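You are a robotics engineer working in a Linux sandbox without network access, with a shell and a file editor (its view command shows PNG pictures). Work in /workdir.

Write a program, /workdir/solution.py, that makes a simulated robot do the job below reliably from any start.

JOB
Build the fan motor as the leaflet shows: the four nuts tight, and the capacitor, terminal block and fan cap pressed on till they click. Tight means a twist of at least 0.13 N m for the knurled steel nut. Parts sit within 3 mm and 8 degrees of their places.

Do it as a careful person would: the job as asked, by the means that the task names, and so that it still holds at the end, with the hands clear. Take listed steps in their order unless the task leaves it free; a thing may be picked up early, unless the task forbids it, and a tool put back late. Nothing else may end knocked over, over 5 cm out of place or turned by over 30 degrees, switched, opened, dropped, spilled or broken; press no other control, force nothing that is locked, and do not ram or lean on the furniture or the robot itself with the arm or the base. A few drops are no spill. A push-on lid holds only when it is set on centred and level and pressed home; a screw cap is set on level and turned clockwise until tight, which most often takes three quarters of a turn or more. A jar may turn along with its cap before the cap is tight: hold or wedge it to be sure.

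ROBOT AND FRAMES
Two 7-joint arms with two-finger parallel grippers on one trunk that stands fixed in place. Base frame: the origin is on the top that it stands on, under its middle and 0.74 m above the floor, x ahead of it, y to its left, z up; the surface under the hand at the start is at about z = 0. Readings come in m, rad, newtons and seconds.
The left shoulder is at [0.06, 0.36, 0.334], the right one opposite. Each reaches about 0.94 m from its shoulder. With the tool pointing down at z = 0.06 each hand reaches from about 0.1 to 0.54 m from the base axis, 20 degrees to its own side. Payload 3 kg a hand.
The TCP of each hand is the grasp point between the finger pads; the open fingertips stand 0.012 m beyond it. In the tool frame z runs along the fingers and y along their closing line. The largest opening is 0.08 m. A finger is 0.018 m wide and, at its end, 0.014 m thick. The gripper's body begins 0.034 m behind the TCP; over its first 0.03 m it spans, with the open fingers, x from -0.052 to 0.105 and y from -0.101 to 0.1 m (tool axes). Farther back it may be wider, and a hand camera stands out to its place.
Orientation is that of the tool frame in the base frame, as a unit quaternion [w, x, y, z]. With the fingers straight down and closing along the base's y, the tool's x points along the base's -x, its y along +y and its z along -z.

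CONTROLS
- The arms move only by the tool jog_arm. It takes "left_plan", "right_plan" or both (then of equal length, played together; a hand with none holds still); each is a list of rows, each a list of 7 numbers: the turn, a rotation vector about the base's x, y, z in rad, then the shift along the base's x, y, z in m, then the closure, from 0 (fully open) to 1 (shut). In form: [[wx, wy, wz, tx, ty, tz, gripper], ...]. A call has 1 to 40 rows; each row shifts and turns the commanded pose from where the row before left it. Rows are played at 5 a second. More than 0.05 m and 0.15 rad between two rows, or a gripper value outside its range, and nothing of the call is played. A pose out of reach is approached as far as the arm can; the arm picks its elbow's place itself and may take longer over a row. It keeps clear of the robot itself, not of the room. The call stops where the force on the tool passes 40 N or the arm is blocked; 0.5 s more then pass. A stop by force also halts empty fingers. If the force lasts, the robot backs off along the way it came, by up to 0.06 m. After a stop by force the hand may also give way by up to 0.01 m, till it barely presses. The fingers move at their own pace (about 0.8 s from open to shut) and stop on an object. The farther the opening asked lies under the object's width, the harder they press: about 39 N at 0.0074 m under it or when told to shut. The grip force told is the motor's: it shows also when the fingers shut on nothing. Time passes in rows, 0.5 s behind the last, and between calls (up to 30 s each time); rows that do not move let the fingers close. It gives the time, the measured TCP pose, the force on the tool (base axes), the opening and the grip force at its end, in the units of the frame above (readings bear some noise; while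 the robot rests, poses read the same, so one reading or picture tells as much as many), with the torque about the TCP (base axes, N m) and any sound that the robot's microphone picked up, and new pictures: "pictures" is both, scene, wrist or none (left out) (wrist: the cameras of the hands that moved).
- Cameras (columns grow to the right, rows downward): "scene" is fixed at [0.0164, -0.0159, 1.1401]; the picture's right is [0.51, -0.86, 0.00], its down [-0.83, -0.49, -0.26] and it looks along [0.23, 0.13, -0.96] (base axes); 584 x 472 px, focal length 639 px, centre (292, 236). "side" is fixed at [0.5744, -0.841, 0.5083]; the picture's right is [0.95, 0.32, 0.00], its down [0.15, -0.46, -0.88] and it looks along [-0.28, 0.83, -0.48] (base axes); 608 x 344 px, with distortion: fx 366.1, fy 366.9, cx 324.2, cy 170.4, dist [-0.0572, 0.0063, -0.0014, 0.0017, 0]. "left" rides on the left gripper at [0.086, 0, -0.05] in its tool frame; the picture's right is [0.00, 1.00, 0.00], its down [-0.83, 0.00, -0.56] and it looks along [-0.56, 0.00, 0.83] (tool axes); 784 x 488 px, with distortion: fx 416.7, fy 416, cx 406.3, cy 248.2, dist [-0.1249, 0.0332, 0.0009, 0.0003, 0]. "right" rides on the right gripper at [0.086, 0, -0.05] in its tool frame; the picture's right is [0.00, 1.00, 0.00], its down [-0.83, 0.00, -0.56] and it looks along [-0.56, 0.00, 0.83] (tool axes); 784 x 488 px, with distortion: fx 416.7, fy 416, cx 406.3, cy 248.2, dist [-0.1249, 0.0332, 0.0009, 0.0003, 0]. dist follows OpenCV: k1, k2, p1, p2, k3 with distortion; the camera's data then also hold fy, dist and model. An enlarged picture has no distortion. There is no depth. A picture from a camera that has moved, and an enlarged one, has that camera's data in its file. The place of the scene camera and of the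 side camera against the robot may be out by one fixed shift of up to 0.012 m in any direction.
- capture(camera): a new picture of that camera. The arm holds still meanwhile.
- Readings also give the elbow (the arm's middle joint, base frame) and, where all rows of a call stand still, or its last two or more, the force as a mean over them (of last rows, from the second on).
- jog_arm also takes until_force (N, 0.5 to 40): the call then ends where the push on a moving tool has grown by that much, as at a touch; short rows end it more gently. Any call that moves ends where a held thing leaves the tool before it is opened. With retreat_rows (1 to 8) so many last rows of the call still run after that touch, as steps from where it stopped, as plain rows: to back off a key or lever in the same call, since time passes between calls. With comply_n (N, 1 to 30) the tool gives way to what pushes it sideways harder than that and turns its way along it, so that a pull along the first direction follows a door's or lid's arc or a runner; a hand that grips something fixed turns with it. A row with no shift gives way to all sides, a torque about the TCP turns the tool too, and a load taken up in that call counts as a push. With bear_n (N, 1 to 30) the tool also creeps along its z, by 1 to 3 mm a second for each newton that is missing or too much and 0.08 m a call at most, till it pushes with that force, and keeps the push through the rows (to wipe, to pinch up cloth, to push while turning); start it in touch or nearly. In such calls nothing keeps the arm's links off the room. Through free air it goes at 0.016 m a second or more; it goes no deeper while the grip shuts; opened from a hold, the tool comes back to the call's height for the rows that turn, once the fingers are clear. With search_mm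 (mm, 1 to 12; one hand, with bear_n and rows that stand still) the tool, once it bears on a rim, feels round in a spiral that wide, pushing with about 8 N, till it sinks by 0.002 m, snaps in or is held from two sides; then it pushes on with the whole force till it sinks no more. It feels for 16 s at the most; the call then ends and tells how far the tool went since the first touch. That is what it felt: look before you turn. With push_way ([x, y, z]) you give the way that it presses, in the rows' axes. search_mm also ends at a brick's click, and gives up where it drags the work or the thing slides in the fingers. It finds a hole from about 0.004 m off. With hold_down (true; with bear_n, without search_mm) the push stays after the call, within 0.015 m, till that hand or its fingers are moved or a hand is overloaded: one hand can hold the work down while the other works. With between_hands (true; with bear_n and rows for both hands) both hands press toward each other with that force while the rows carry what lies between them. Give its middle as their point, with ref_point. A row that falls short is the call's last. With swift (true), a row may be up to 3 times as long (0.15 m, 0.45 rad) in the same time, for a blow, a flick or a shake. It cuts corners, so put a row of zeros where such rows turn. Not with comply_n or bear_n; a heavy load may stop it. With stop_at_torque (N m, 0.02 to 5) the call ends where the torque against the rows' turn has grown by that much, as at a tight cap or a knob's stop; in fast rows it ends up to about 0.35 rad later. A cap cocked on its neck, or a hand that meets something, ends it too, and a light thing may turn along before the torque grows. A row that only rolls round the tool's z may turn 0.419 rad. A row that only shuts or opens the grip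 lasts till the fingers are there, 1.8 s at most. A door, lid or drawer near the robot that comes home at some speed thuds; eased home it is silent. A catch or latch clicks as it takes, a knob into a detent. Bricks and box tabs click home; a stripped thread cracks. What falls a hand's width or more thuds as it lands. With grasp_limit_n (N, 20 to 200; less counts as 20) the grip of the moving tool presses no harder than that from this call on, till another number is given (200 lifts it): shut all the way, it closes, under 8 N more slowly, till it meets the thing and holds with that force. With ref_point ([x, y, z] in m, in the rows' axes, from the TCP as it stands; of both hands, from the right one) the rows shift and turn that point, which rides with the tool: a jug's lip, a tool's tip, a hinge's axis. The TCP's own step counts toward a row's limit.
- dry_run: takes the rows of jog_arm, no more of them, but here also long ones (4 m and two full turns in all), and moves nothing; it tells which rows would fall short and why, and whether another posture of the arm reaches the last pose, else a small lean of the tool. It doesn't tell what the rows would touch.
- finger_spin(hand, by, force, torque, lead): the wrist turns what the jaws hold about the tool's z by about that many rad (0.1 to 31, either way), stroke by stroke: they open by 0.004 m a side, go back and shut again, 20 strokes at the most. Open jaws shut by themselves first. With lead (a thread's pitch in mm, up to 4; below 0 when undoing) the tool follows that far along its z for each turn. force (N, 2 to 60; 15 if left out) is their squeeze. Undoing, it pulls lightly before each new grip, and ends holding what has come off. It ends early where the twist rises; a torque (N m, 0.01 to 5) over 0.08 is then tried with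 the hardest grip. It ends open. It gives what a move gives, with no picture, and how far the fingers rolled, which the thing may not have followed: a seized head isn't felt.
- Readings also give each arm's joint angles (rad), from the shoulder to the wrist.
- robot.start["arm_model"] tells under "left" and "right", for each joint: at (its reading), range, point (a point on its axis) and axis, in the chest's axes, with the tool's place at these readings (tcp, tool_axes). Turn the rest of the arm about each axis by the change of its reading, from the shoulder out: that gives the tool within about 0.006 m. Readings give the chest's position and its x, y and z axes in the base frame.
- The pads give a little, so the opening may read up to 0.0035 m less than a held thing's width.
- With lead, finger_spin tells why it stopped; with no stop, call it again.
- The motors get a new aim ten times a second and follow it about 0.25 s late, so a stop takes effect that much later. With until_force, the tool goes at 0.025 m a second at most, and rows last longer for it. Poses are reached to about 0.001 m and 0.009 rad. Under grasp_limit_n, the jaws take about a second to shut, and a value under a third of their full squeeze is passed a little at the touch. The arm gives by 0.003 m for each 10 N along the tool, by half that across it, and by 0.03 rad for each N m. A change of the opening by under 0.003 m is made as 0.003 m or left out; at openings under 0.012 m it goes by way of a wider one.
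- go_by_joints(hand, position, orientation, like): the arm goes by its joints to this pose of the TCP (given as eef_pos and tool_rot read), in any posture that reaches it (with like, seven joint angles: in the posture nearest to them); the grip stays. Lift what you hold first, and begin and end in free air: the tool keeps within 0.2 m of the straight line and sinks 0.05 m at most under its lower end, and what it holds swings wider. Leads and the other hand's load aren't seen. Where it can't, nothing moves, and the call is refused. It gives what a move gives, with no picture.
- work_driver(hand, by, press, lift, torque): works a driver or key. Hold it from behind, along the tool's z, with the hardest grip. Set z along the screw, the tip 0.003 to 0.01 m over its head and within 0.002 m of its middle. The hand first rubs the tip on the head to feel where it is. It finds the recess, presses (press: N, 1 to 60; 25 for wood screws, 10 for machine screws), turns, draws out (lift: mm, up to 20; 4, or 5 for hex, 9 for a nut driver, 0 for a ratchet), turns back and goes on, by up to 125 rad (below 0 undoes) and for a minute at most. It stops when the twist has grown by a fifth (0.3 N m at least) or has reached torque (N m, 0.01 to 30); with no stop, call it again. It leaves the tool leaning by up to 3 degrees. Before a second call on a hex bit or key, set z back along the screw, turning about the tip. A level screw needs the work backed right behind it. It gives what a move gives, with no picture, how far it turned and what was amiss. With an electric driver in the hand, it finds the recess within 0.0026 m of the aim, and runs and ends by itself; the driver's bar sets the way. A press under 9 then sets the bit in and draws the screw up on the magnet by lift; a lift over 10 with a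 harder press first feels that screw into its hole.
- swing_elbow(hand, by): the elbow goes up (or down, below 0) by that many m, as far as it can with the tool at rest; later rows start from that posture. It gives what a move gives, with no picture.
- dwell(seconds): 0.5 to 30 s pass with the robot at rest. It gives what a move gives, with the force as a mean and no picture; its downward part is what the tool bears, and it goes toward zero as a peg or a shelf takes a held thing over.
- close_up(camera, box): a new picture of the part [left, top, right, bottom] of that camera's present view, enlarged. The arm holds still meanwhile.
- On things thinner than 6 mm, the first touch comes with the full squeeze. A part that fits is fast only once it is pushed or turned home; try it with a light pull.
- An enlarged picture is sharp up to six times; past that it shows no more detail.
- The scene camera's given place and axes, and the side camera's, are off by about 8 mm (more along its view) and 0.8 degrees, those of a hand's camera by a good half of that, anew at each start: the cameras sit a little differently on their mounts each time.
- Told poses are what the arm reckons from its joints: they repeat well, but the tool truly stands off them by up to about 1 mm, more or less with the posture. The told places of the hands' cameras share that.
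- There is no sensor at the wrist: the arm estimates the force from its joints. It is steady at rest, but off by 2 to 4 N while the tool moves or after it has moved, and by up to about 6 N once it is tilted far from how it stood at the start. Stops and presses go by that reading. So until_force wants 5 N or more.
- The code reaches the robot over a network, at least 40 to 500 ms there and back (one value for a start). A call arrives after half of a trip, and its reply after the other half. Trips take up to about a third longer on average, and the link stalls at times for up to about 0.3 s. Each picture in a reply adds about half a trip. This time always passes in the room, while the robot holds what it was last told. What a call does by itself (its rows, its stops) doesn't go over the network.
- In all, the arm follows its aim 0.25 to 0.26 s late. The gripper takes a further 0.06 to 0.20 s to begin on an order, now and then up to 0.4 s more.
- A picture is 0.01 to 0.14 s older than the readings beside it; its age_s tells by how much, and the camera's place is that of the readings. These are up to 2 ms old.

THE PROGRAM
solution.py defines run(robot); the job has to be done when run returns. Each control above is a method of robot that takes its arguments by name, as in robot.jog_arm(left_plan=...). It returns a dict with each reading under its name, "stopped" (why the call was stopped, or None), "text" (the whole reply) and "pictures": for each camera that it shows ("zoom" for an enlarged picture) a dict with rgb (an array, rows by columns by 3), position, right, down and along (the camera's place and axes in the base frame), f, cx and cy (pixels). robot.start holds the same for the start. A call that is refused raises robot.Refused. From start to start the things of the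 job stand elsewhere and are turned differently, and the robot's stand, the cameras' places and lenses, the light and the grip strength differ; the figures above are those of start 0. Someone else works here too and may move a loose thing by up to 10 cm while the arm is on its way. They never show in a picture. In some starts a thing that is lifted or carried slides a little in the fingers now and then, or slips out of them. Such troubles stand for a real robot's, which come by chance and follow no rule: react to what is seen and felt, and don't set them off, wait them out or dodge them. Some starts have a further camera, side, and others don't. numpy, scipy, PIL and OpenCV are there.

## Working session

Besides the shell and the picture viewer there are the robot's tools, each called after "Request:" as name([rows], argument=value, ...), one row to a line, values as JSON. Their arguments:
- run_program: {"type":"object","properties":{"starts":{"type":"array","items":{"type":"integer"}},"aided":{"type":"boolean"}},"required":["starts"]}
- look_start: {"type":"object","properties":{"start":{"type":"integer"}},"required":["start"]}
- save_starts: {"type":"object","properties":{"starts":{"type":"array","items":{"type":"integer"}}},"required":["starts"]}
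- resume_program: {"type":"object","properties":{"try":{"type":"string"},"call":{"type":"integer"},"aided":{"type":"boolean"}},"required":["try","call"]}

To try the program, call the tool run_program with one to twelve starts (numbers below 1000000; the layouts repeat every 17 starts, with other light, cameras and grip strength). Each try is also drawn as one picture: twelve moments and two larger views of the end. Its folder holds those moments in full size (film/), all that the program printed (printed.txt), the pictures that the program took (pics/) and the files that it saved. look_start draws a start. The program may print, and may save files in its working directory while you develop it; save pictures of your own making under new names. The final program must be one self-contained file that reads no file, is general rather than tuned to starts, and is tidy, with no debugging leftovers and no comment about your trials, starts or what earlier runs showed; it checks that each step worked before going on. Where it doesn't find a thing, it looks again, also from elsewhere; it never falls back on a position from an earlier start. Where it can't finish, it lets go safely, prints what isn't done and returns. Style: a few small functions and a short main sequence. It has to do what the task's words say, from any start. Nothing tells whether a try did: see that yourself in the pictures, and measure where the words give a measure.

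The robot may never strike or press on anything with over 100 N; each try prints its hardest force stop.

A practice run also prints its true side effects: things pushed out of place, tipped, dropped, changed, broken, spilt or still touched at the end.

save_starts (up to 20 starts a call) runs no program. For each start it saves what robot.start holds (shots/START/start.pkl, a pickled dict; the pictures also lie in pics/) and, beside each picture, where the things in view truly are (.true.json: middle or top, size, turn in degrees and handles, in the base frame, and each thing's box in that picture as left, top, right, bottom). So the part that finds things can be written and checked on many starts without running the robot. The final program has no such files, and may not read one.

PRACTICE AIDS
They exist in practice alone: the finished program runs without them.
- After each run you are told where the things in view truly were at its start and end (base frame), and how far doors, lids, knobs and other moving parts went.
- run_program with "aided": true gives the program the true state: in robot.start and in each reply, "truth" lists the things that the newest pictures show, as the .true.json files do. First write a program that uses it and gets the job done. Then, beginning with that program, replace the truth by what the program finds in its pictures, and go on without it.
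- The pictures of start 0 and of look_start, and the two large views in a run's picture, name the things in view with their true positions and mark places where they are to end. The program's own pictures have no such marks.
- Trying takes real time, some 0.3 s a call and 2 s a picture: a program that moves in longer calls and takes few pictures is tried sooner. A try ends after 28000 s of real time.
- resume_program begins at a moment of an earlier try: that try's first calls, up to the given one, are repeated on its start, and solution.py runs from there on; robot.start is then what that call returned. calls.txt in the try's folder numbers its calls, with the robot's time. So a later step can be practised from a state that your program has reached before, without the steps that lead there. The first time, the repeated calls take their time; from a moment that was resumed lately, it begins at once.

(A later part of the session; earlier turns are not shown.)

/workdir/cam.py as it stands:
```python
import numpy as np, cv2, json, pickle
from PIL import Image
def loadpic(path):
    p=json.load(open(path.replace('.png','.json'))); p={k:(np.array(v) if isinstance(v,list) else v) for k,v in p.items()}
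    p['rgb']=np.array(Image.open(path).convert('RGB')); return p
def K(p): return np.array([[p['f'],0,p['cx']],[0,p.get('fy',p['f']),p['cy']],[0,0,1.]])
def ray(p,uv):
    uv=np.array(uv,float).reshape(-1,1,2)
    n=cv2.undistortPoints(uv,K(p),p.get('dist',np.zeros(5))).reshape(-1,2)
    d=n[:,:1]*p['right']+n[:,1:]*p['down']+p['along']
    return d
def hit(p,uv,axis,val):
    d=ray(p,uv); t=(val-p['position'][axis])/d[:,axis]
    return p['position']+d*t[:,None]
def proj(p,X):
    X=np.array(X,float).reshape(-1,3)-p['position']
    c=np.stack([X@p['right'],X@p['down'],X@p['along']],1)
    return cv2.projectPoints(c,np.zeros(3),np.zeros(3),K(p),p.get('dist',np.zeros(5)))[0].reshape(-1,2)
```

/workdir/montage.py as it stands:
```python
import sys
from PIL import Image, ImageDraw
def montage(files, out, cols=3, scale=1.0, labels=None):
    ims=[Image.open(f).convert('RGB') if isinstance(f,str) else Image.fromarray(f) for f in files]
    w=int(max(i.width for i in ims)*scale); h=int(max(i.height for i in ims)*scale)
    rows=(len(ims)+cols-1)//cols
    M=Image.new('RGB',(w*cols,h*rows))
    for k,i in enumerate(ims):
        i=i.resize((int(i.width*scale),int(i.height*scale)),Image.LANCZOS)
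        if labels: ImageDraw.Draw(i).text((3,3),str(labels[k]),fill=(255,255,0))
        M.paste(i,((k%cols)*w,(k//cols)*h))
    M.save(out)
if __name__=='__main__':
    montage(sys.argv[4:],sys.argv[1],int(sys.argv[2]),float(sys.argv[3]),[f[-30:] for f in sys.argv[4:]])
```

View /workdir/tmp/a.png

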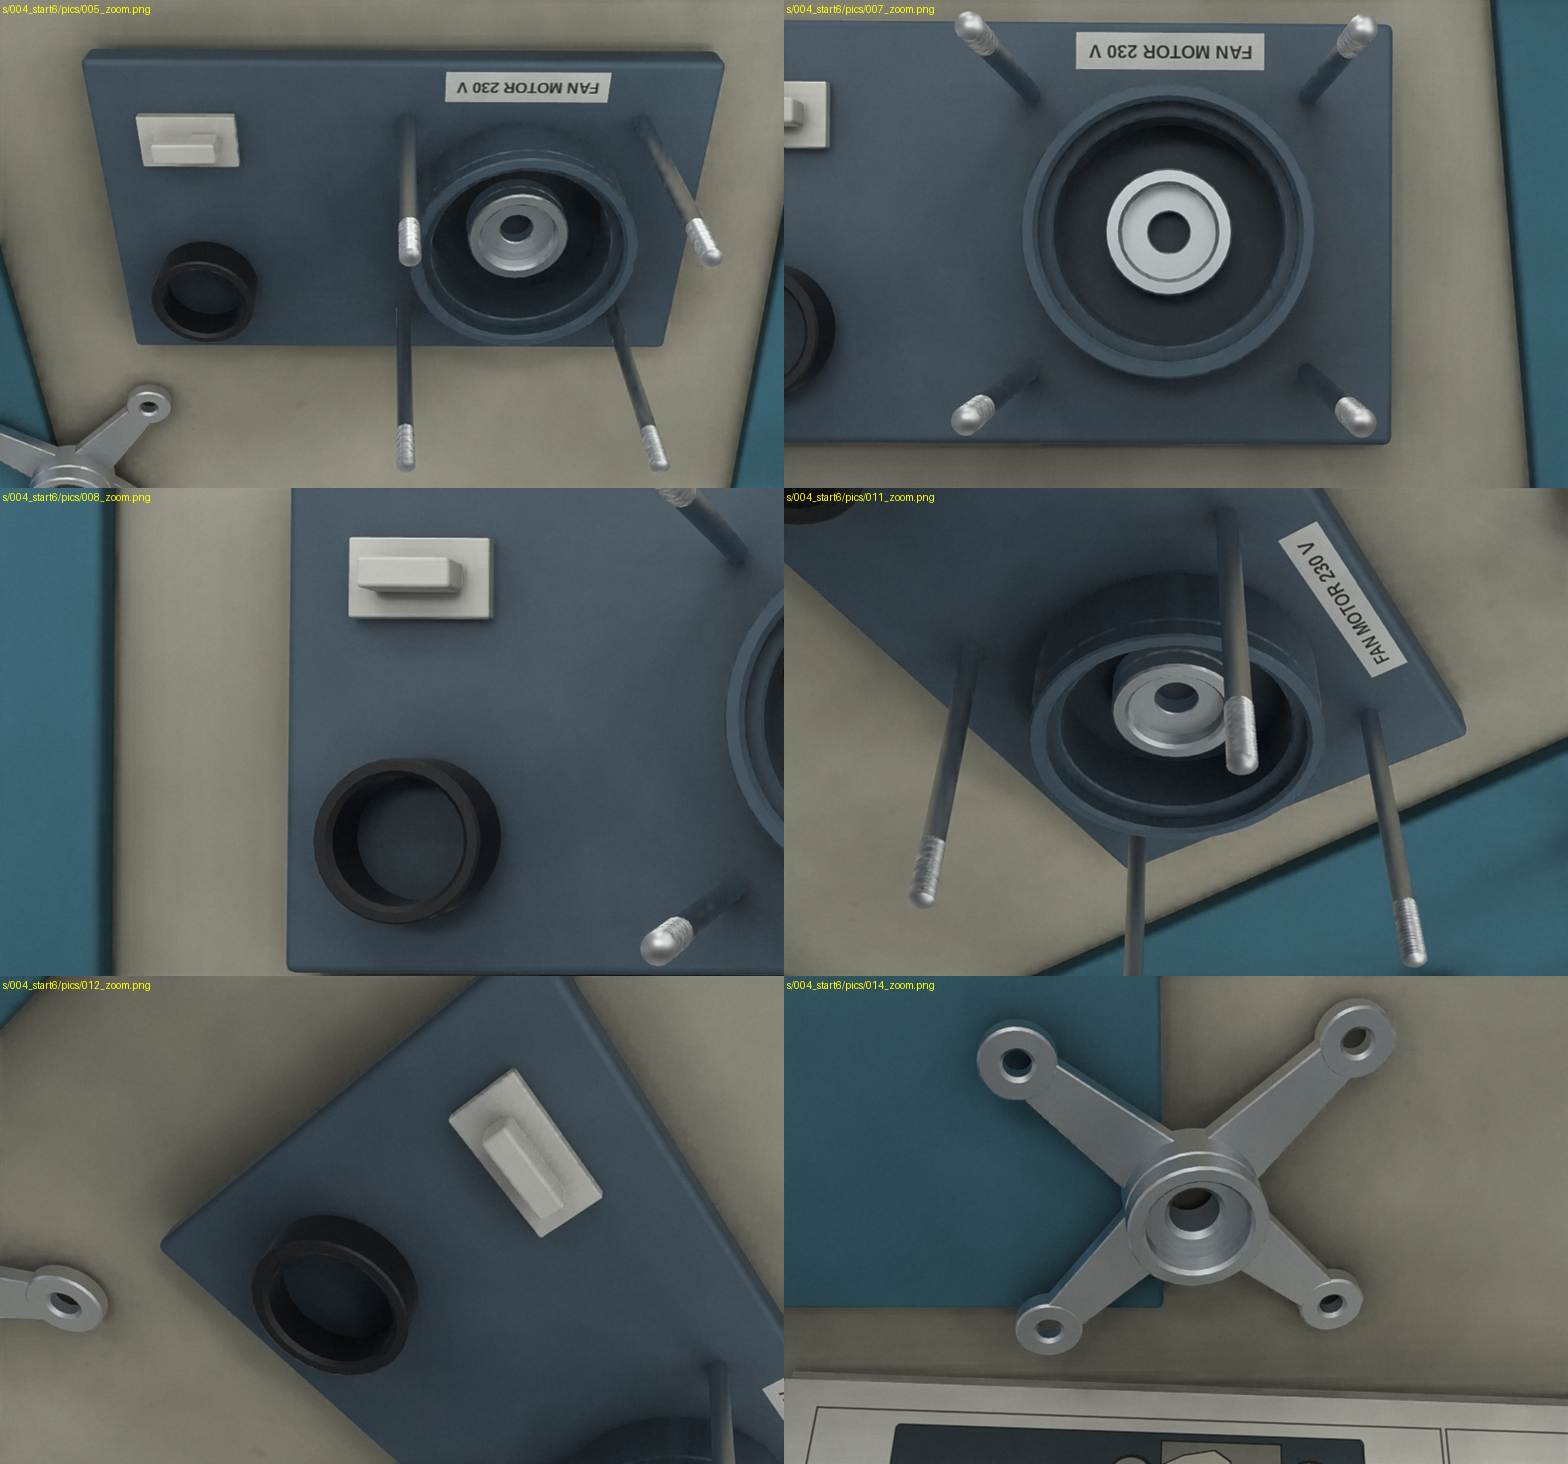

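View /workdir/tmp/b.png

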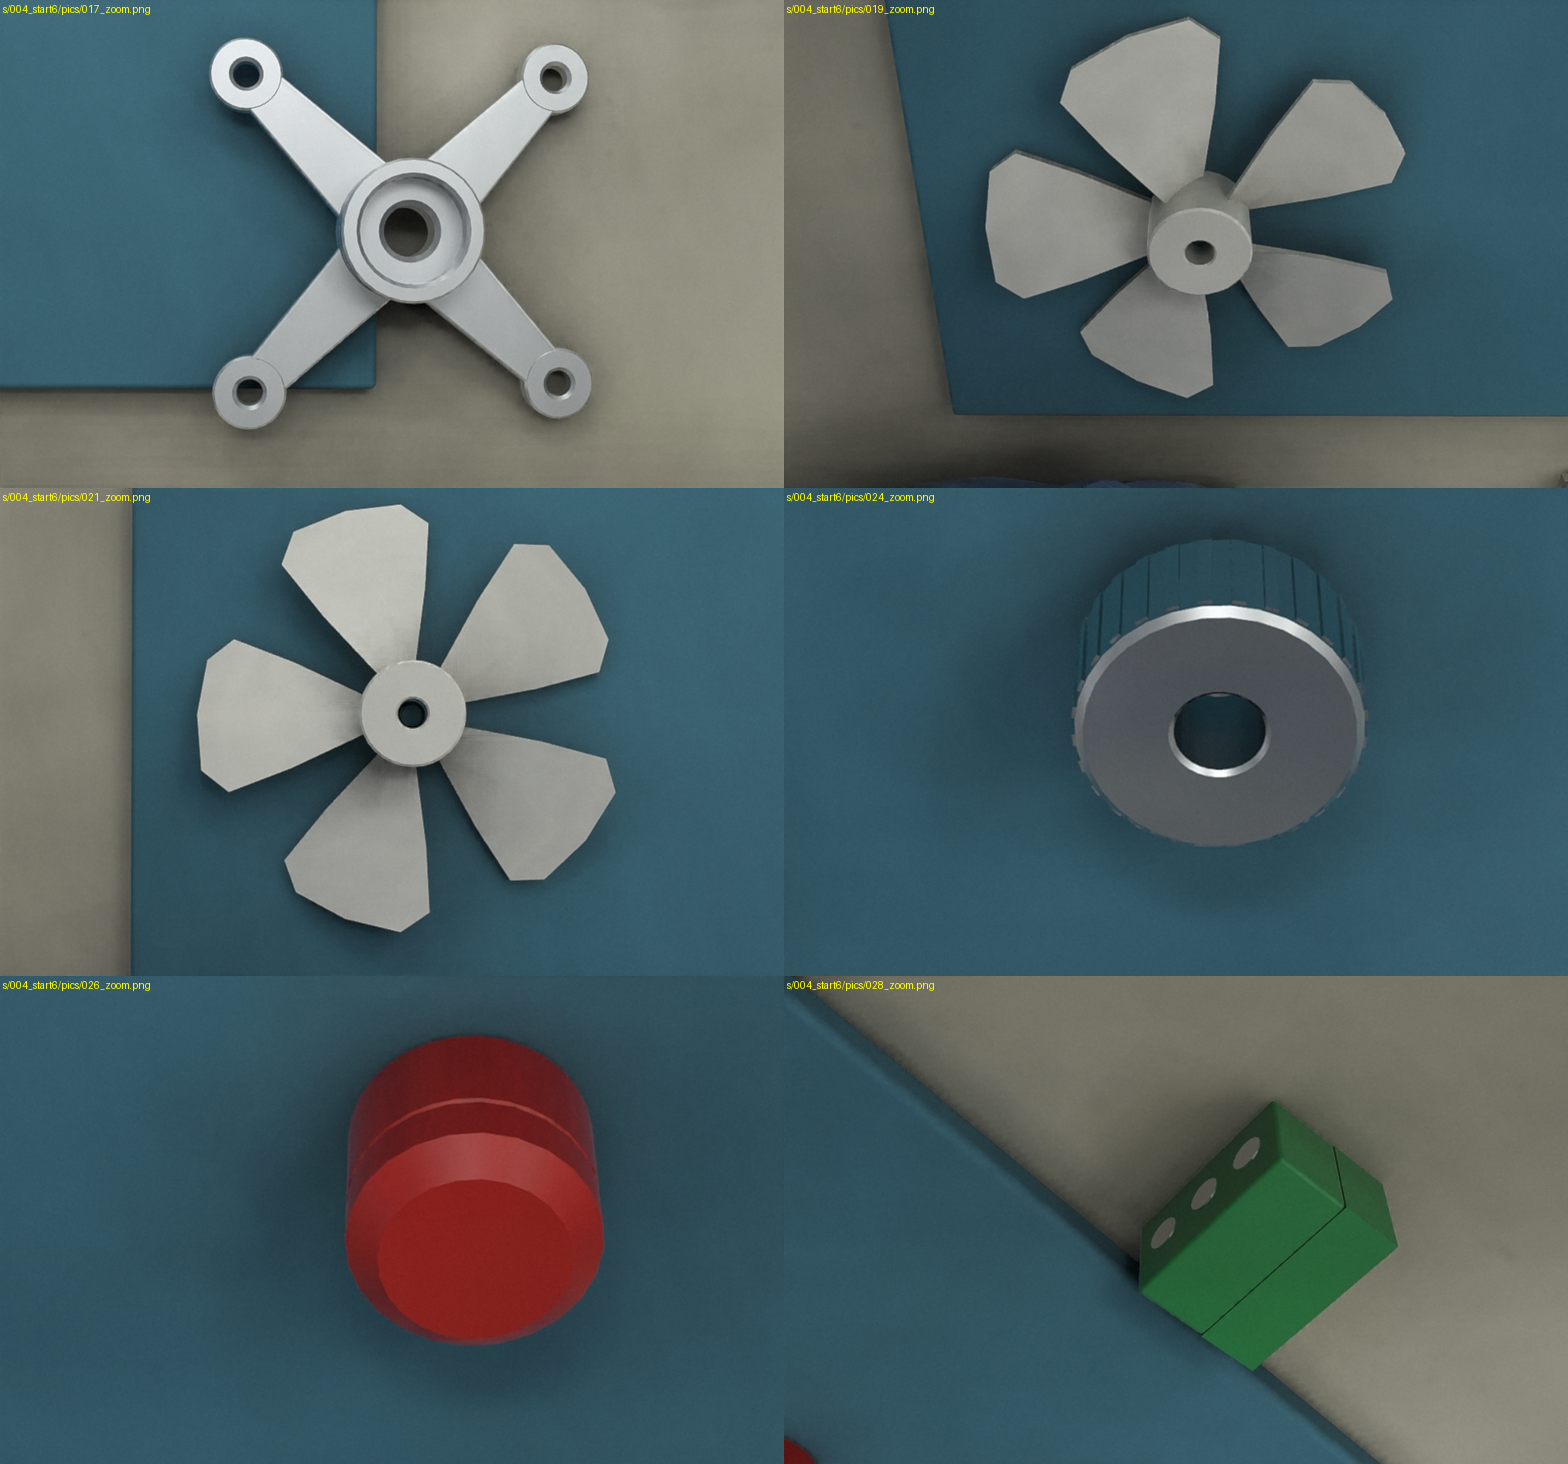

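View /workdir/tmp/c.png

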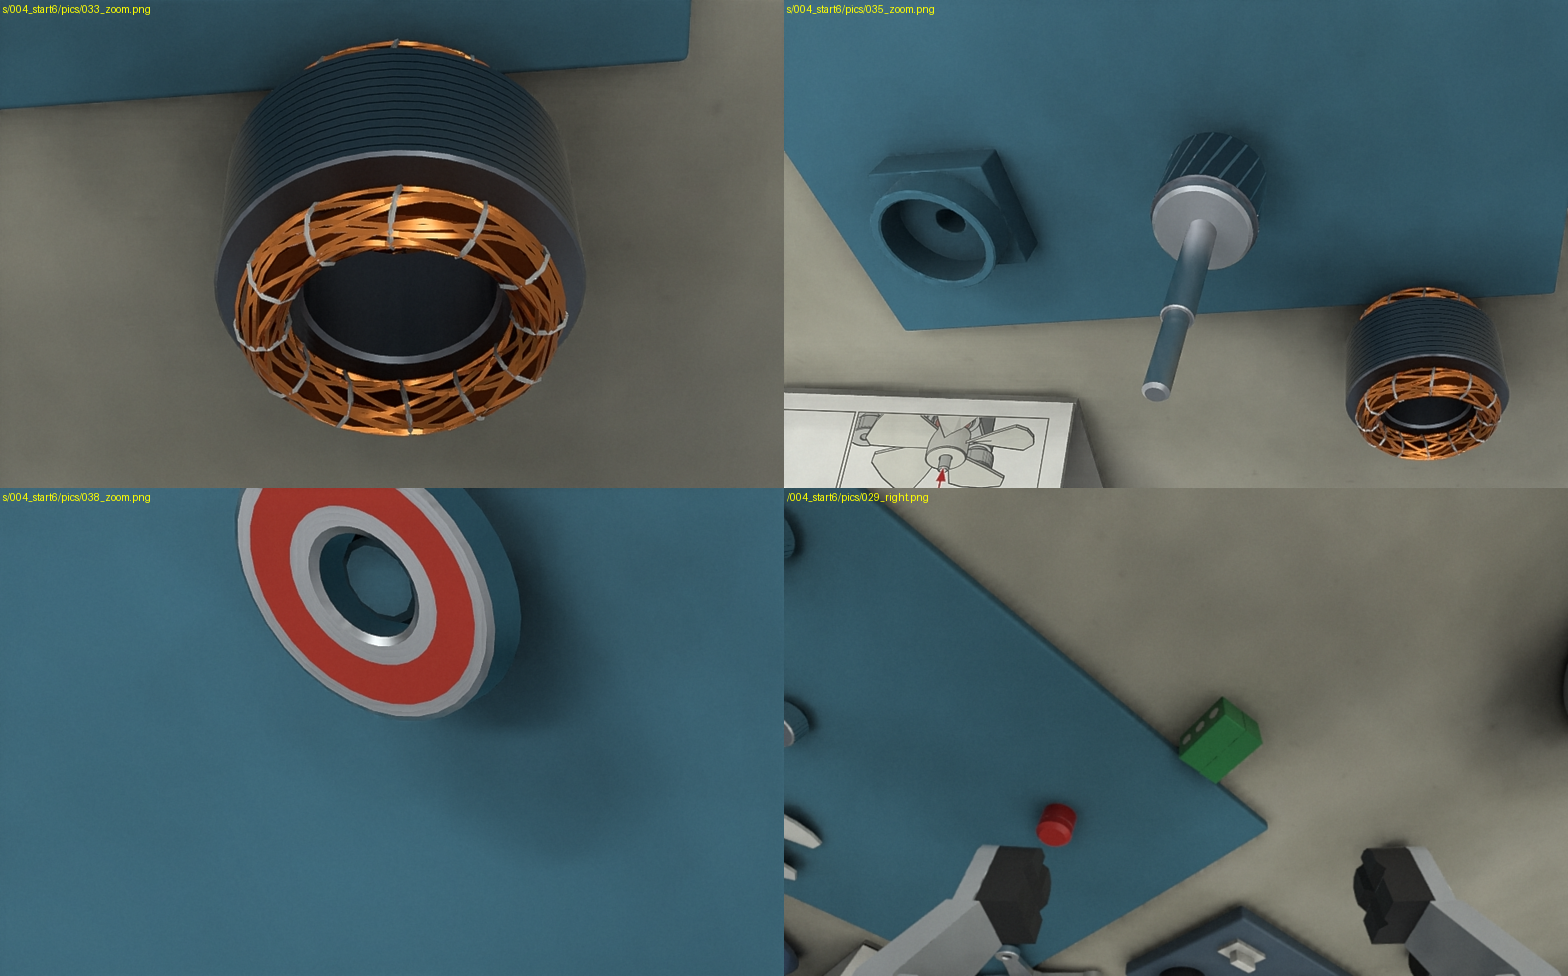

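```bash
cd /workdir
cat > lib0.py <<'E'
import numpy as np, pickle, cv2
from scipy.spatial.transform import Rotation as Rot
np.set_printoptions(precision=4,suppress=True)
def rot(q): return Rot.from_quat([q[1],q[2],q[3],q[0]])
DOWN=rot([0,0,1,0])
def Rz(a): return Rot.from_rotvec([0,0,a])
def Ry(a): return Rot.from_rotvec([0,a,0])
CAMP=np.array([0.086,0,-0.05]); CAMA=np.array([-0.562,0,0.827])
class B:
    def __init__(s,robot): s.robot=robot; s.r=robot.start; s.g={'left':0,'right':0}; s.yp={'left':(0,0),'right':(0,0)}; s.log=[]
    def pose(s,h): return np.array(s.r[h+'_eef_pos']), rot(s.r[h+'_tool_rot'])
    def move(s,h,p,yaw=None,pitch=0,g=None,step=0.045,**kw):
        if g is not None: s.g[h]=g
        p0,R0=s.pose(h); y0,t0=s.yp[h]; yaw=y0 if yaw is None else yaw
        d=np.array(p)-p0
        n=int(max(1,np.ceil(np.linalg.norm(d)/step),np.ceil(np.hypot(yaw-y0,pitch-t0)/0.13)))
        rows=[]
        for i in range(1,n+1):
            R=Rz(y0+(yaw-y0)*i/n)*Ry(t0+(pitch-t0)*i/n)*DOWN
            w=(R*R0.inv()).as_rotvec(); w*=min(1,0.149/max(1e-9,np.linalg.norm(w))); R0=Rot.from_rotvec(w)*R0
            rows.append(list(w)+list(d/n)+[s.g[h]])
        s.yp[h]=(yaw,pitch)
        while len(rows)>40: s.jog(h,rows[:40]); rows=rows[40:]
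        return s.jog(h,rows,**kw)
    def jog(s,h,rows,**kw):
        s.r=s.robot.jog_arm(**{h+'_plan':rows},**kw); s.extra(); return s.r
    def extra(s):
        for l in s.r['text'].split('\n'):
            if not l.startswith(('time_s','left_','right_','chest','stops so','left joints allow','right joints allow','pictures')): print('   >',l[:300])
    def goto_look(s,h,X,yaw=0,pitch=0,dist=0.16):
        R=Rz(yaw)*Ry(pitch)*DOWN
        s.move(h,np.array(X)-R.apply(CAMP+CAMA*dist),yaw,pitch)
    def look(s,h,X,yaw=0,pitch=0,dist=0.16,half=0.03,tag=''):
        s.goto_look(h,X,yaw,pitch,dist)
        return s.zoom(h,X,half,tag)
    def keep(s,h,pic,tag):
        s.log.append(dict(tag=tag,hand=h,pic=pic,p=np.array(s.r[h+'_eef_pos']),q=np.array(s.r[h+'_tool_rot']),gap=s.r[h+'_finger_gap'],j=s.r[h+'_joint angles']))
    def cap(s,h,tag=''):
        r=s.robot.capture(camera=h); s.keep(h,r['pictures'][h],tag)
    def box(s,h,box,tag=''):
        r=s.robot.close_up(camera=h,box=box); s.keep(h,r['pictures']['zoom'],tag); return r
    def zoom(s,h,X,half,tag=''):
        p,R=s.pose(h); c=R.inv().apply(np.array(X)-p)-CAMP
        x,y,z=c[1],c@[-0.827,0,-0.562],c@CAMA
        r2=(x*x+y*y)/z/z; k=1-0.1249*r2+0.0332*r2*r2
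        u,v=406.3+416.7*x/z*k,248.2+416*y/z*k; w=416*half/z
        u=np.clip(u,10,774); v=np.clip(v,10,478)
        return s.box(h,[int(max(0,u-w*1.6)),int(max(0,v-w)),int(min(784,u+w*1.6)),int(min(488,v+w))],tag)
    def save(s): pickle.dump(dict(log=s.log,truth=s.robot.start.get('truth')),open('log.pkl','wb'))
E
cat lib0.py > solution.py; cat >> solution.py <<'E'
def run(robot):
    b=B(robot); T={}
    for t in robot.start['truth']: T.setdefault(t['name'],[]).append(np.array(t['centre']))
    base=T['motor base'][0]
    for h,m in (('left',1),('right',-1)):
        p,_=b.pose(h); b.move(h,[p[0]-0.03,p[1],min(p[2],0.27)]); b.move(h,[0.38,0.42*m,0.25])
    for h,m in (('left',1),('right',-1)):
        b.box(h,[100,330,300,488],'finger'); b.box(h,[510,330,710,488],'finger')
        for X,yaw,pitch,d in (([0.40,0.42*m,0],0,0.6,0.36),([0.36,0.1*m,0],0,0.6,0.36),([0.14,0.1*m,0],-m*2.9,0.3,0.36)):
            b.goto_look(h,X,yaw,pitch,d); b.cap(h,'survey')
        for yaw,pitch,d in ((-3.14,0,0.27),(-3.14,0.55,0.24),(-2.3,0.0,0.27),(-1.57,0.3,0.26),(-0.8,-0.15,0.28),(0,0.6,0.24),(0,0,0.27),(0.8,0.2,0.26)):
            b.look(h,base+[0,0,-0.02],m*yaw,pitch,d,0.075,'base')
        b.move(h,[0.38,0.42*m,0.25],0,0)
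        b.move(h,[0.38,0.42*m,0.25],0,0,g=1); b.box(h,[300,330,520,488],'shut')
        b.move(h,[0.38,0.42*m,0.25],0,0,g=0)
        b.goto_look(h,[0.2,0.55*m,0],m*1.9,0.3,0.36); b.cap(h,'survey')
        b.move(h,[0.38,0.42*m,0.25],0,0)
    b.save()
E
```

```text
(no output)
```

Request:
run_program(starts=[2,7,9], aided=true)

```text
start 2: the program ran to its end; ended at 91 s after 66 calls; force stops 0; side effects: pressed on guard with the arm or base; picture: runs/005_start2/film.png
truly, at the start (base frame, m): motor base middle [0.36, 0.09, 0.041], turned -98.0 degrees; ball bearing middle [0.35, 0.385, 0.017], turned -90.0 degrees; ball bearing middle [0.35, 0.305, 0.017], turned -90.0 degrees; small wound stator middle [0.394, 0.563, 0.023], turned 147.0 degrees; rotor middle [0.547, 0.369, 0.052], turned -83.0 degrees; distance sleeve middle [0.27, 0.435, 0.034], turned -90.0 degrees; distance sleeve middle [0.27, 0.375, 0.034], turned -90.0 degrees; distance sleeve middle [0.27, 0.315, 0.034], turned -90.0 degrees; distance sleeve middle [0.27, 0.255, 0.034], turned -90.0 degrees; end shield middle [0.421, -0.118, 0.015], turned 78.0 degrees; white fan middle [0.423, -0.291, 0.014], turned 134.0 degrees; knurled steel nut middle [0.227, 0.135, 0.007], turned 74.0 degrees; knurled steel nut middle [0.307, -0.274, 0.013], turned 29.0 degrees; knurled steel nut middle [0.17, -0.18, 0.007], turned -167.0 degrees; knurled steel nut middle [0.265, -0.26, 0.013], turned -90.0 degrees; capacitor middle [0.214, -0.16, 0.012], turned -174.0 degrees
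truly, at the end (base frame, m): motor base middle [0.36, 0.09, 0.041], turned -98.0 degrees; ball bearing middle [0.35, 0.385, 0.017], turned -90.0 degrees; ball bearing middle [0.35, 0.305, 0.017], turned -90.0 degrees; small wound stator middle [0.394, 0.563, 0.023], turned 147.0 degrees; rotor middle [0.547, 0.369, 0.052], turned -83.0 degrees; distance sleeve middle [0.27, 0.435, 0.034], turned -90.0 degrees; distance sleeve middle [0.27, 0.375, 0.034], turned -90.0 degrees; distance sleeve middle [0.27, 0.315, 0.034], turned -90.0 degrees; distance sleeve middle [0.27, 0.255, 0.034], turned -90.0 degrees; end shield middle [0.421, -0.118, 0.015], turned 78.0 degrees; white fan middle [0.423, -0.291, 0.014], turned 134.0 degrees; knurled steel nut middle [0.227, 0.135, 0.007], turned 74.0 degrees; knurled steel nut middle [0.307, -0.274, 0.013], turned 29.0 degrees; knurled steel nut middle [0.17, -0.18, 0.007], turned -167.0 degrees; knurled steel nut middle [0.265, -0.26, 0.013], turned -90.0 degrees; capacitor middle [0.214, -0.16, 0.012], turned -174.0 degrees
easured one
   > head pan, tilt: [0.248, 1.1]
   > head pan, tilt: [0.248, 1.1]
   > head pan, tilt: [0.248, 1.1]
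   > head pan, tilt: [0.248, 1.1]
   > head pan, tilt: [0.248, 1.1]
   > head pan, tilt: [0.248, 1.1]
   > the right forearm leant on something, up to 72 N
   > head pan, tilt: [0.248, 1.1]
   > hardest press of base, trunk or arm so far: 53 N
   > stopped in row 23 (right hand): the arm was blocked (forearm on something outside); the commanded pose is now the measured one
   > head pan, tilt: [0.248, 1.1]
   > hardest press of base, trunk or arm so far: 53 N
   > head pan, tilt: [0.248, 1.1]
   > hardest press of base, trunk or arm so far: 53 N
   > head pan, tilt: [0.248, 1.1]
   > hardest press of base, trunk or arm so far: 53 N
   > head pan, tilt: [0.248, 1.1]
   > hardest press of base, trunk or arm so far: 53 N
   > head pan, tilt: [0.248, 1.1]
   > hardest press of base, trunk or arm so far: 53 N
   > head pan, tilt: [0.248, 1.1]
   > hardest press of base, trunk or arm so far: 53 N
   > head pan, tilt: [0.248, 1.1]
   > hardest press of base, trunk or arm so far: 53 N
   > head pan, tilt: [0.248, 1.1]
   > hardest press of base, trunk or arm so far: 53 N
   > the right forearm leant on something, up to 80 N
   > head pan, tilt: [0.248, 1.1]
   > hardest press of base, trunk or arm so far: 78 N
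   > stopped in row 10 (right hand): the arm was blocked (forearm on something outside); the commanded pose is now the measured one
   > the right forearm leant on something, up to 214 N
   > head pan, tilt: [0.248, 1.1]
   > hardest press of base, trunk or arm so far: 210 N
   > stopped in row 3 (right hand): the arm was blocked (forearm on something outside); the commanded pose is now the measured one
   > the right forearm leant on something, up to 88 N
   > head pan, tilt: [0.248, 1.1]
   > hardest press of base, trunk or arm so far: 210 N
   > stopped in row 3 (right hand): the arm was blocked; the commanded pose is now the measured one
   > the right wrist leant on something, up to 29 N
   > head pan, tilt: [0.248, 1.1]
   > hardest press of base, trunk or arm so far: 210 N
   > stopped in row 15 (right hand): the arm was blocked (hand on something outside); the commanded pose is now the measured one
   > the right forearm leant on something, up to 33 N
   > head pan, tilt: [0.248, 1.1]
   > hardest press of base, trunk or arm so far: 210 N
   > stopped in row 15 (right hand): the arm was blocked; the commanded pose is now the measured one

start 7: the program ran to its end; ended at 100 s after 66 calls; force stops 0; side effects: none; picture: runs/005_start7/film.png
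truly, at the start (base frame, m): motor base middle [0.366, -0.097, 0.041], turned -96.0 degrees; ball bearing middle [0.35, 0.185, 0.017], turned -90.0 degrees; ball bearing middle [0.35, 0.105, 0.017], turned -90.0 degrees; small wound stator middle [0.156, -0.002, 0.023], turned -155.0 degrees; rotor middle [0.135, 0.072, 0.052], turned -10.0 degrees; distance sleeve middle [0.27, 0.235, 0.034], turned -90.0 degrees; distance sleeve middle [0.27, 0.175, 0.034], turned -90.0 degrees; distance sleeve middle [0.27, 0.115, 0.034], turned -90.0 degrees; distance sleeve middle [0.27, 0.055, 0.034], turned -90.0 degrees; end shield middle [0.441, -0.473, 0.015], turned -3.0 degrees; white fan middle [0.232, -0.576, 0.008], turned -2.0 degrees; knurled steel nut middle [0.246, -0.13, 0.007], turned -18.0 degrees; knurled steel nut middle [0.275, -0.368, 0.013], turned -170.0 degrees; knurled steel nut middle [0.117, -0.226, 0.007], turned -75.0 degrees; knurled steel nut middle [0.271, -0.454, 0.013], turned -90.0 degrees; capacitor middle [0.127, -0.496, 0.013], turned 165.0 degrees
truly, at the end (base frame, m): motor base middle [0.366, -0.097, 0.041], turned -96.0 degrees; ball bearing middle [0.35, 0.185, 0.017], turned -90.0 degrees; ball bearing middle [0.35, 0.105, 0.017], turned -90.0 degrees; small wound stator middle [0.156, -0.002, 0.023], turned -155.0 degrees; rotor middle [0.135, 0.072, 0.052], turned -10.0 degrees; distance sleeve middle [0.27, 0.235, 0.034], turned -90.0 degrees; distance sleeve middle [0.27, 0.175, 0.034], turned -90.0 degrees; distance sleeve middle [0.27, 0.115, 0.034], turned -90.0 degrees; distance sleeve middle [0.27, 0.055, 0.034], turned -90.0 degrees; end shield middle [0.441, -0.473, 0.015], turned -3.0 degrees; white fan middle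 [0.232, -0.576, 0.008], turned -2.0 degrees; knurled steel nut middle [0.246, -0.13, 0.007], turned -18.0 degrees; knurled steel nut middle [0.275, -0.368, 0.013], turned -170.0 degrees; knurled steel nut middle [0.117, -0.226, 0.007], turned -75.0 degrees; knurled steel nut middle [0.271, -0.454, 0.013], turned -90.0 degrees; capacitor middle [0.127, -0.496, 0.013], turned 165.0 degrees
e, trunk or arm so far: 39 N
   > hardest press of base, trunk or arm so far: 39 N
   > the left forearm leant on something, up to 97 N
   > hardest press of base, trunk or arm so far: 94 N
   > stopped in row 10 (left hand): the arm was blocked (forearm on something outside); the commanded pose is now the measured one
   > the left forearm leant on something, up to 31 N
   > hardest press of base, trunk or arm so far: 94 N
   > stopped in row 2 (left hand): the arm was blocked (forearm on something outside); the commanded pose is now the measured one
   > the left forearm leant on something, up to 28 N
   > hardest press of base, trunk or arm so far: 94 N
   > stopped in row 2 (left hand): the arm was blocked (forearm on something outside); the commanded pose is now the measured one
   > the left forearm leant on something, up to 36 N
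   > hardest press of base, trunk or arm so far: 94 N
   > stopped in row 2 (left hand): the arm was blocked (forearm on something outside); the commanded pose is now the measured one
   > the left forearm leant on something, up to 35 N
   > hardest press of base, trunk or arm so far: 94 N
   > stopped in row 2 (left hand): the arm was blocked (forearm on something outside); the commanded pose is now the measured one
   > the left forearm leant on something, up to 10 N
   > hardest press of base, trunk or arm so far: 94 N
   > the left forearm leant on something, up to 12 N
   > hardest press of base, trunk or arm so far: 94 N
   > the left forearm leant on something, up to 12 N
   > hardest press of base, trunk or arm so far: 94 N
   > the left forearm leant on something, up to 7 N
   > hardest press of base, trunk or arm so far: 94 N
   > the left forearm leant on something, up to 9 N
   > hardest press of base, trunk or arm so far: 94 N
   > hardest press of base, trunk or arm so far: 94 N
   > hardest press of base, trunk or arm so far: 94 N
   > the left forearm leant on something, up to 4 N
   > hardest press of base, trunk or arm so far: 94 N
   > hardest press of base, trunk or arm so far: 94 N
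   > hardest press of base, trunk or arm so far: 94 N
   > hardest press of base, trunk or arm so far: 94 N
   > the left forearm leant on something, up to 5 N
   > hardest press of base, trunk or arm so far: 94 N
   > hardest press of base, trunk or arm so far: 94 N
   > hardest press of base, trunk or arm so far: 94 N
   > hardest press of base, trunk or arm so far: 94 N
   > hardest press of base, trunk or arm so far: 94 N

start 9: the program ran to its end; ended at 88 s after 66 calls; force stops 0; side effects: none; picture: runs/005_start9/film.png
truly, at the start (base frame, m): motor base middle [0.277, 0.046, 0.041], turned -88.0 degrees; ball bearing middle [0.3, 0.335, 0.017], turned -90.0 degrees; ball bearing middle [0.3, 0.255, 0.017], turned -90.0 degrees; small wound stator middle [0.036, 0.178, 0.023], turned 111.0 degrees; rotor middle [0.374, 0.124, 0.052], turned 133.0 degrees; distance sleeve middle [0.22, 0.385, 0.034], turned -90.0 degrees; distance sleeve middle [0.22, 0.325, 0.034], turned -90.0 degrees; distance sleeve middle [0.22, 0.265, 0.034], turned -90.0 degrees; distance sleeve middle [0.22, 0.205, 0.034], turned -90.0 degrees; end shield middle [0.38, -0.147, 0.015], turned -88.0 degrees; white fan middle [0.368, -0.328, 0.014], turned 136.0 degrees; knurled steel nut middle [0.273, -0.098, 0.013], turned 141.0 degrees; knurled steel nut middle [0.201, -0.096, 0.013], turned 89.0 degrees; knurled steel nut middle [0.273, -0.327, 0.013], turned 133.0 degrees; knurled steel nut middle [0.218, -0.312, 0.013], turned -88.0 degrees; capacitor middle [0.073, -0.078, 0.013], turned 116.0 degrees
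truly, at the end (base frame, m): motor base middle [0.277, 0.046, 0.041], turned -88.0 degrees; ball bearing middle [0.3, 0.335, 0.017], turned -90.0 degrees; ball bearing middle [0.3, 0.255, 0.017], turned -90.0 degrees; small wound stator middle [0.036, 0.178, 0.023], turned 111.0 degrees; rotor middle [0.374, 0.124, 0.052], turned 133.0 degrees; distance sleeve middle [0.22, 0.385, 0.034], turned -90.0 degrees; distance sleeve middle [0.22, 0.325, 0.034], turned -90.0 degrees; distance sleeve middle [0.22, 0.265, 0.034], turned -90.0 degrees; distance sleeve middle [0.22, 0.205, 0.034], turned -90.0 degrees; end shield middle [0.38, -0.147, 0.015], turned -88.0 degrees; white fan middle [0.368, -0.328, 0.014], turned 136.0 degrees; knurled steel nut middle [0.273, -0.098, 0.013], turned 141.0 degrees; knurled steel nut middle [0.201, -0.096, 0.013], turned 89.0 degrees; knurled steel nut middle [0.273, -0.327, 0.013], turned 133.0 degrees; knurled steel nut middle [0.218, -0.312, 0.013], turned -88.0 degrees; capacitor middle [0.073, -0.078, 0.013], turned 116.0 degrees
```

```bash
cd /workdir; ls runs; ls runs/*start2
```

```text
002_start6
003_start6
004_start6
005_start2
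005_start7
005_start9
calls.txt
film
film.png
log.pkl
pics
printed.txt
solution.py
```

```bash
cd /workdir; for s in 2 7 9; do echo == $s; grep -v "head pan\|hardest" runs/005_start$s/printed.txt | cut -c1-150| head -24; done; python3 - <<'E'
import pickle,numpy as np
np.set_printoptions(precision=2,suppress=True,linewidth=150)
for s in (2,7):
    d=pickle.load(open(f'runs/005_start{s}/log.pkl','rb'))
    for i,l in enumerate(d['log']):
        if l['tag']!='finger':print(s,i,l['tag'],l['hand'],l['p'],np.array(l['j']))
E
```

```text
== 2
   > the left forearm leant on something, up to 30 N
   > stopped in row 8 (left hand): the arm was blocked; the commanded pose is now the measured one
   > the right forearm leant on something, up to 72 N
   > stopped in row 23 (right hand): the arm was blocked (forearm on something outside); the commanded pose is now the measured one
   > the right forearm leant on something, up to 80 N
   > stopped in row 10 (right hand): the arm was blocked (forearm on something outside); the commanded pose is now the measured one
   > the right forearm leant on something, up to 214 N
   > stopped in row 3 (right hand): the arm was blocked (forearm on something outside); the commanded pose is now the measured one
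   > the right forearm leant on something, up to 88 N
   > stopped in row 3 (right hand): the arm was blocked; the commanded pose is now the measured one
   > the right wrist leant on something, up to 29 N
   > stopped in row 15 (right hand): the arm was blocked (hand on something outside); the commanded pose is now the measured one
   > the right forearm leant on something, up to 33 N
   > stopped in row 15 (right hand): the arm was blocked; the commanded pose is now the measured one
== 7
   > the left upper arm leant on something, up to 47 N
   > stopped in row 17 (left hand): the arm was blocked (upper arm on something outside); the commanded pose is now the measured one
   > the left forearm leant on something, up to 97 N
   > stopped in row 10 (left hand): the arm was blocked (forearm on something outside); the commanded pose is now the measured one
   > the left forearm leant on something, up to 31 N
   > stopped in row 2 (left hand): the arm was blocked (forearm on something outside); the commanded pose is now the measured one
   > the left forearm leant on something, up to 28 N
   > stopped in row 2 (left hand): the arm was blocked (forearm on something outside); the commanded pose is now the measured one
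   > the left forearm leant on something, up to 36 N
   > stopped in row 2 (left hand): the arm was blocked (forearm on something outside); the commanded pose is now the measured one
   > the left forearm leant on something, up to 35 N
   > stopped in row 2 (left hand): the arm was blocked (forearm on something outside); the commanded pose is now the measured one
   > the left forearm leant on something, up to 10 N
   > the left forearm leant on something, up to 12 N
   > the left forearm leant on something, up to 12 N
   > the left forearm leant on something, up to 7 N
   > the left forearm leant on something, up to 9 N
   > the left forearm leant on something, up to 4 N
   > the left forearm leant on something, up to 5 N
== 9
2 2 survey left [0.44 0.42 0.27] [ 0.01 -0.03 -0.13  2.23 -0.07  1.53 -0.09]
2 3 survey left [0.4  0.1  0.27] [0.32 0.04 0.2  2.17 0.28 1.48 0.41]
2 4 survey left [0.18 0.11 0.27] [ 1.11 -0.88  0.21  2.99 -0.16  1.   -1.57]
2 5 base left [0.43 0.09 0.19] [ 0.97 -0.06 -0.33  2.53 -0.04  0.66 -2.47]
2 6 base left [0.32 0.09 0.17] [ 0.72 -0.25  0.07  2.87 -1.26  0.39 -1.18]
2 7 base left [0.4  0.14 0.19] [ 0.83 -0.18 -0.27  2.68 -0.07  0.64 -1.68]
2 8 base left [0.36 0.1  0.2 ] [ 0.79 -0.12 -0.    2.56 -0.27  0.93 -0.59]
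2 9 base left [0.29 0.16 0.19] [ 1.35 -0.76 -0.9   3.03 -0.92  0.71  0.51]
2 10 base left [0.4  0.09 0.17] [ 2.6  -0.46 -2.02  2.23 -0.07  1.21  0.68]
2 11 base left [0.29 0.09 0.19] [ 1.53 -0.44 -0.76  2.82 -0.47  0.7   1.19]
2 12 base left [0.34 0.07 0.19] [ 1.61 -0.29 -0.9   2.69 -0.04  0.65  1.55]
2 13 shut left [0.38 0.42 0.25] [ 0.75 -0.96 -0.97  2.8  -0.82  1.18  0.45]
2 14 survey left [0.21 0.51 0.27] [-0.22 -1.3  -0.82  2.98 -0.48  1.42  1.51]
2 17 survey right [ 0.44 -0.42  0.27] [ 0.13 -0.03 -0.25  2.24 -0.07  1.53 -0.09]
2 18 survey right [ 0.4  -0.1   0.27] [0.42 0.04 0.09 2.16 0.28 1.49 0.41]
2 19 survey right [ 0.18 -0.1   0.27] [ 1.16 -0.81  0.15  2.95 -0.23  0.99 -1.48]
2 20 base right [0.43 0.09 0.19] [ 1.    0.27 -0.12  2.1   0.05  0.78 -2.29]
2 21 base right [0.32 0.09 0.17] [ 1.35  0.15 -0.24  2.4  -0.96  0.56 -1.2 ]
2 22 base right [0.4  0.04 0.19] [ 1.08  0.14 -0.22  2.29  0.05  0.72 -1.48]
2 23 base right [0.36 0.08 0.2 ] [ 1.31  0.28 -0.3   2.05 -0.09  1.09 -0.51]
2 24 base right [0.29 0.02 0.19] [ 1.28 -0.11 -0.27  2.67 -0.15  0.42  0.34]
2 25 base right [0.4  0.09 0.17] [ 1.08  0.52 -0.33  1.77  0.57  1.39  0.48]
2 26 base right [0.29 0.09 0.19] [ 1.45  0.09 -0.36  2.35  0.04  0.7   1.07]
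2 27 base right [0.34 0.11 0.19] [ 1.36  0.18 -0.37  2.24  0.41  0.72  1.48]
2 28 shut right [ 0.37 -0.27  0.23] [ 0.79 -0.62 -0.57  2.87 -0.39  0.9   0.7 ]
2 29 survey right [ 0.22 -0.5   0.27] [-0.32 -1.17 -0.62  3.02 -0.32  1.34  1.3 ]
7 2 survey left [0.44 0.42 0.27] [ 0.23 -0.03 -0.35  2.23 -0.07  1.53 -0.09]
7 3 survey left [0.4  0.1  0.27] [0.52 0.04 0.   2.16 0.28 1.48 0.41]
7 4 survey left [0.26 0.1  0.27] [ 0.89 -0.43  0.18  2.64 -0.23  1.23 -0.7 ]
7 5 base left [ 0.43 -0.1   0.19] [ 0.78  0.29  0.13  2.06 -0.24  0.79 -1.79]
7 6 base left [ 0.33 -0.1   0.17] [ 1.02  0.16  0.08  2.37 -1.03  0.59 -1.17]
7 7 base left [ 0.41 -0.05  0.19] [ 0.76  0.16  0.1   2.25 -0.02  0.73 -1.43]
7 8 base left [ 0.37 -0.09  0.2 ] [ 1.    0.29  0.02  2.01 -0.18  1.1  -0.45]
7 9 base left [ 0.3  -0.03  0.19] [ 0.98 -0.09  0.04  2.64 -0.07  0.43  0.28]
7 10 base left [ 0.41 -0.1   0.17] [0.78 0.53 0.   1.74 0.42 1.35 0.59]
7 11 base left [ 0.3  -0.1   0.19] [ 1.08  0.1   0.01  2.33 -0.01  0.71  1.1 ]
7 12 base left [ 0.35 -0.12  0.2 ] [ 1.01  0.2  -0.02  2.21  0.31  0.72  1.55]
7 13 shut left [0.36 0.22 0.22] [ 0.74 -0.48 -0.36  2.83 -0.15  0.84  0.81]
7 14 survey left [0.36 0.22 0.22] [ 0.74 -0.48 -0.35  2.83 -0.16  0.84  0.79]
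7 17 survey right [ 0.44 -0.42  0.27] [-0.09 -0.02 -0.03  2.23 -0.07  1.53 -0.1 ]
7 18 survey right [ 0.4  -0.1   0.27] [0.23 0.04 0.29 2.16 0.27 1.48 0.42]
7 19 survey right [ 0.18 -0.11  0.27] [ 1.07 -0.89  0.26  2.99 -0.11  1.   -1.6 ]
7 20 base right [ 0.43 -0.1   0.19] [ 0.9  -0.05 -0.29  2.53 -0.03  0.67 -2.5 ]
7 21 base right [ 0.33 -0.1   0.17] [ 0.63 -0.25  0.13  2.87 -1.31  0.35 -1.15]
7 22 base right [ 0.41 -0.15  0.19] [ 0.77 -0.18 -0.23  2.67 -0.05  0.65 -1.72]
7 23 base right [ 0.37 -0.11  0.2 ] [ 0.73 -0.11  0.04  2.56 -0.27  0.93 -0.62]
7 24 base right [ 0.3  -0.17  0.19] [ 0.04 -0.76  0.88  3.03  0.94  0.71 -0.74]
7 25 base right [ 0.41 -0.1   0.17] [-1.54 -0.47  2.01  2.18  0.64  1.43  0.08]
7 26 base right [ 0.3  -0.1   0.19] [-0.19 -0.68  1.13  2.79  0.83  0.88  0.23]
7 27 base right [ 0.35 -0.08  0.19] [-0.54 -0.56  1.28  2.61  0.93  0.99  0.84]
7 28 shut right [ 0.38 -0.42  0.25] [-0.67 -0.67  0.52  2.85  0.39  0.93 -0.48]
7 29 survey right [ 0.21 -0.51  0.27] [-1.3  -1.03  0.31  2.99  0.48  1.41  0.61]
```

View /workdir/runs/005_start2/film.png

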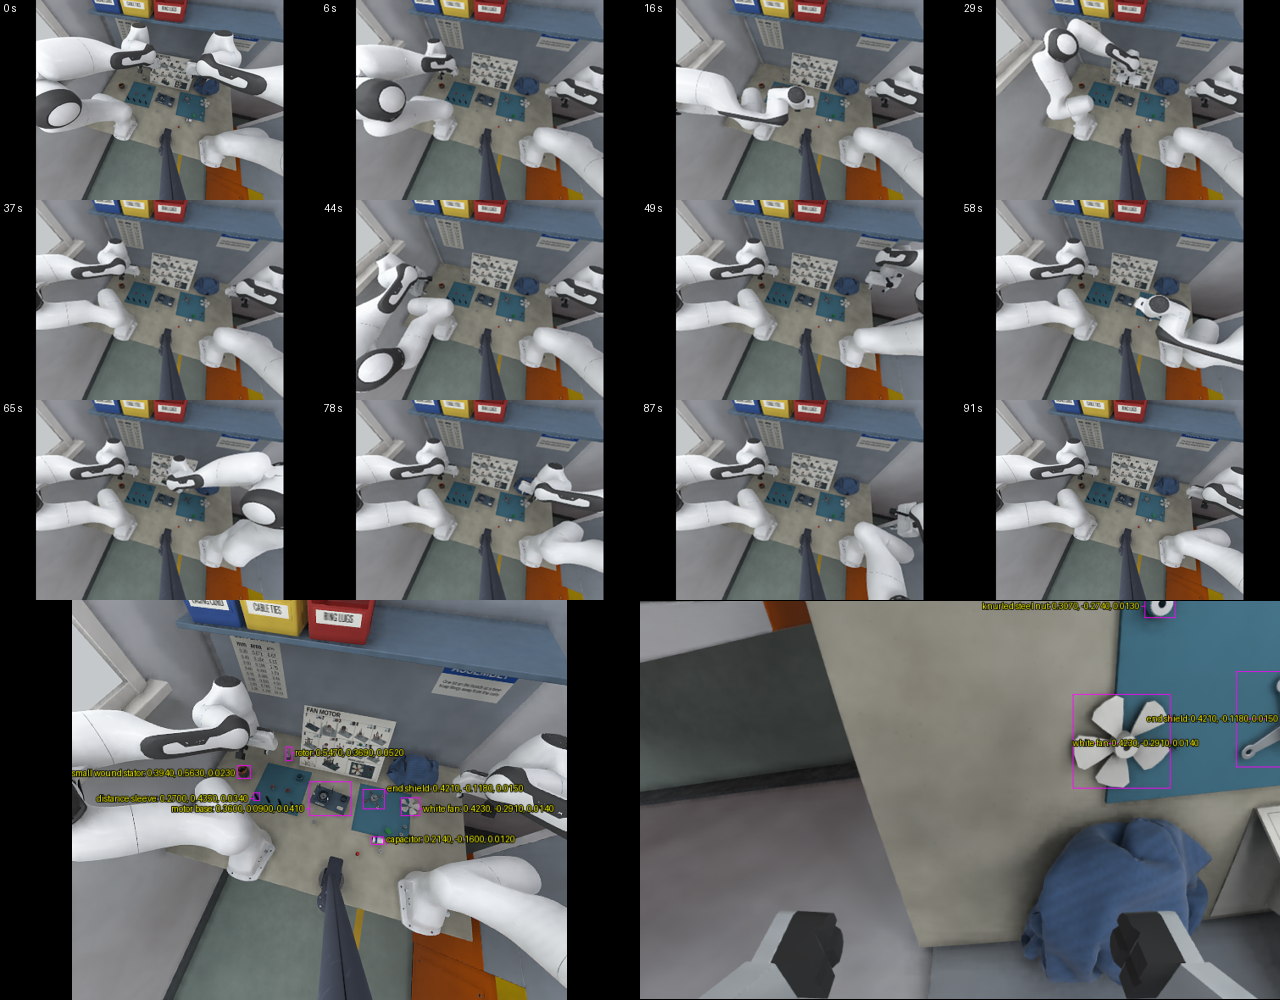

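```bash
cd /workdir; python3 - <<'E'
from cam import *
from montage import montage
import glob
ims=[]
def grid(p,s=2):
    im=cv2.resize(p['rgb'],None,fx=s,fy=s,interpolation=cv2.INTER_CUBIC)
    for x in np.arange(-0.2,0.81,0.1):
        for y in np.arange(-0.8,0.81,0.1):
            if (np.array([x,y,0])-p['position'])@p['along']<0.1: continue
            u=proj(p,[x,y,0])[0]*s
            if abs(u).max()>3000: continue
            cv2.circle(im,tuple(u.astype(int)),2,(255,0,0),-1)
            if abs(x-0.3)<0.01: cv2.putText(im,f'{y:.1f}',tuple(u.astype(int)),0,0.4,(255,255,0))
            if abs(y+0.5)<0.01: cv2.putText(im,f'{x:.1f}',tuple(u.astype(int)),0,0.4,(0,255,255))
    return im
montage([grid(loadpic(f),1.5) for f in ('shots/15/pics/000_scene.png','shots/4/pics/000_scene.png','shots/15/pics/000_side.png','shots/2/pics/000_side.png')],'tmp/a.png',2)
E
```

```text
(no output)
```

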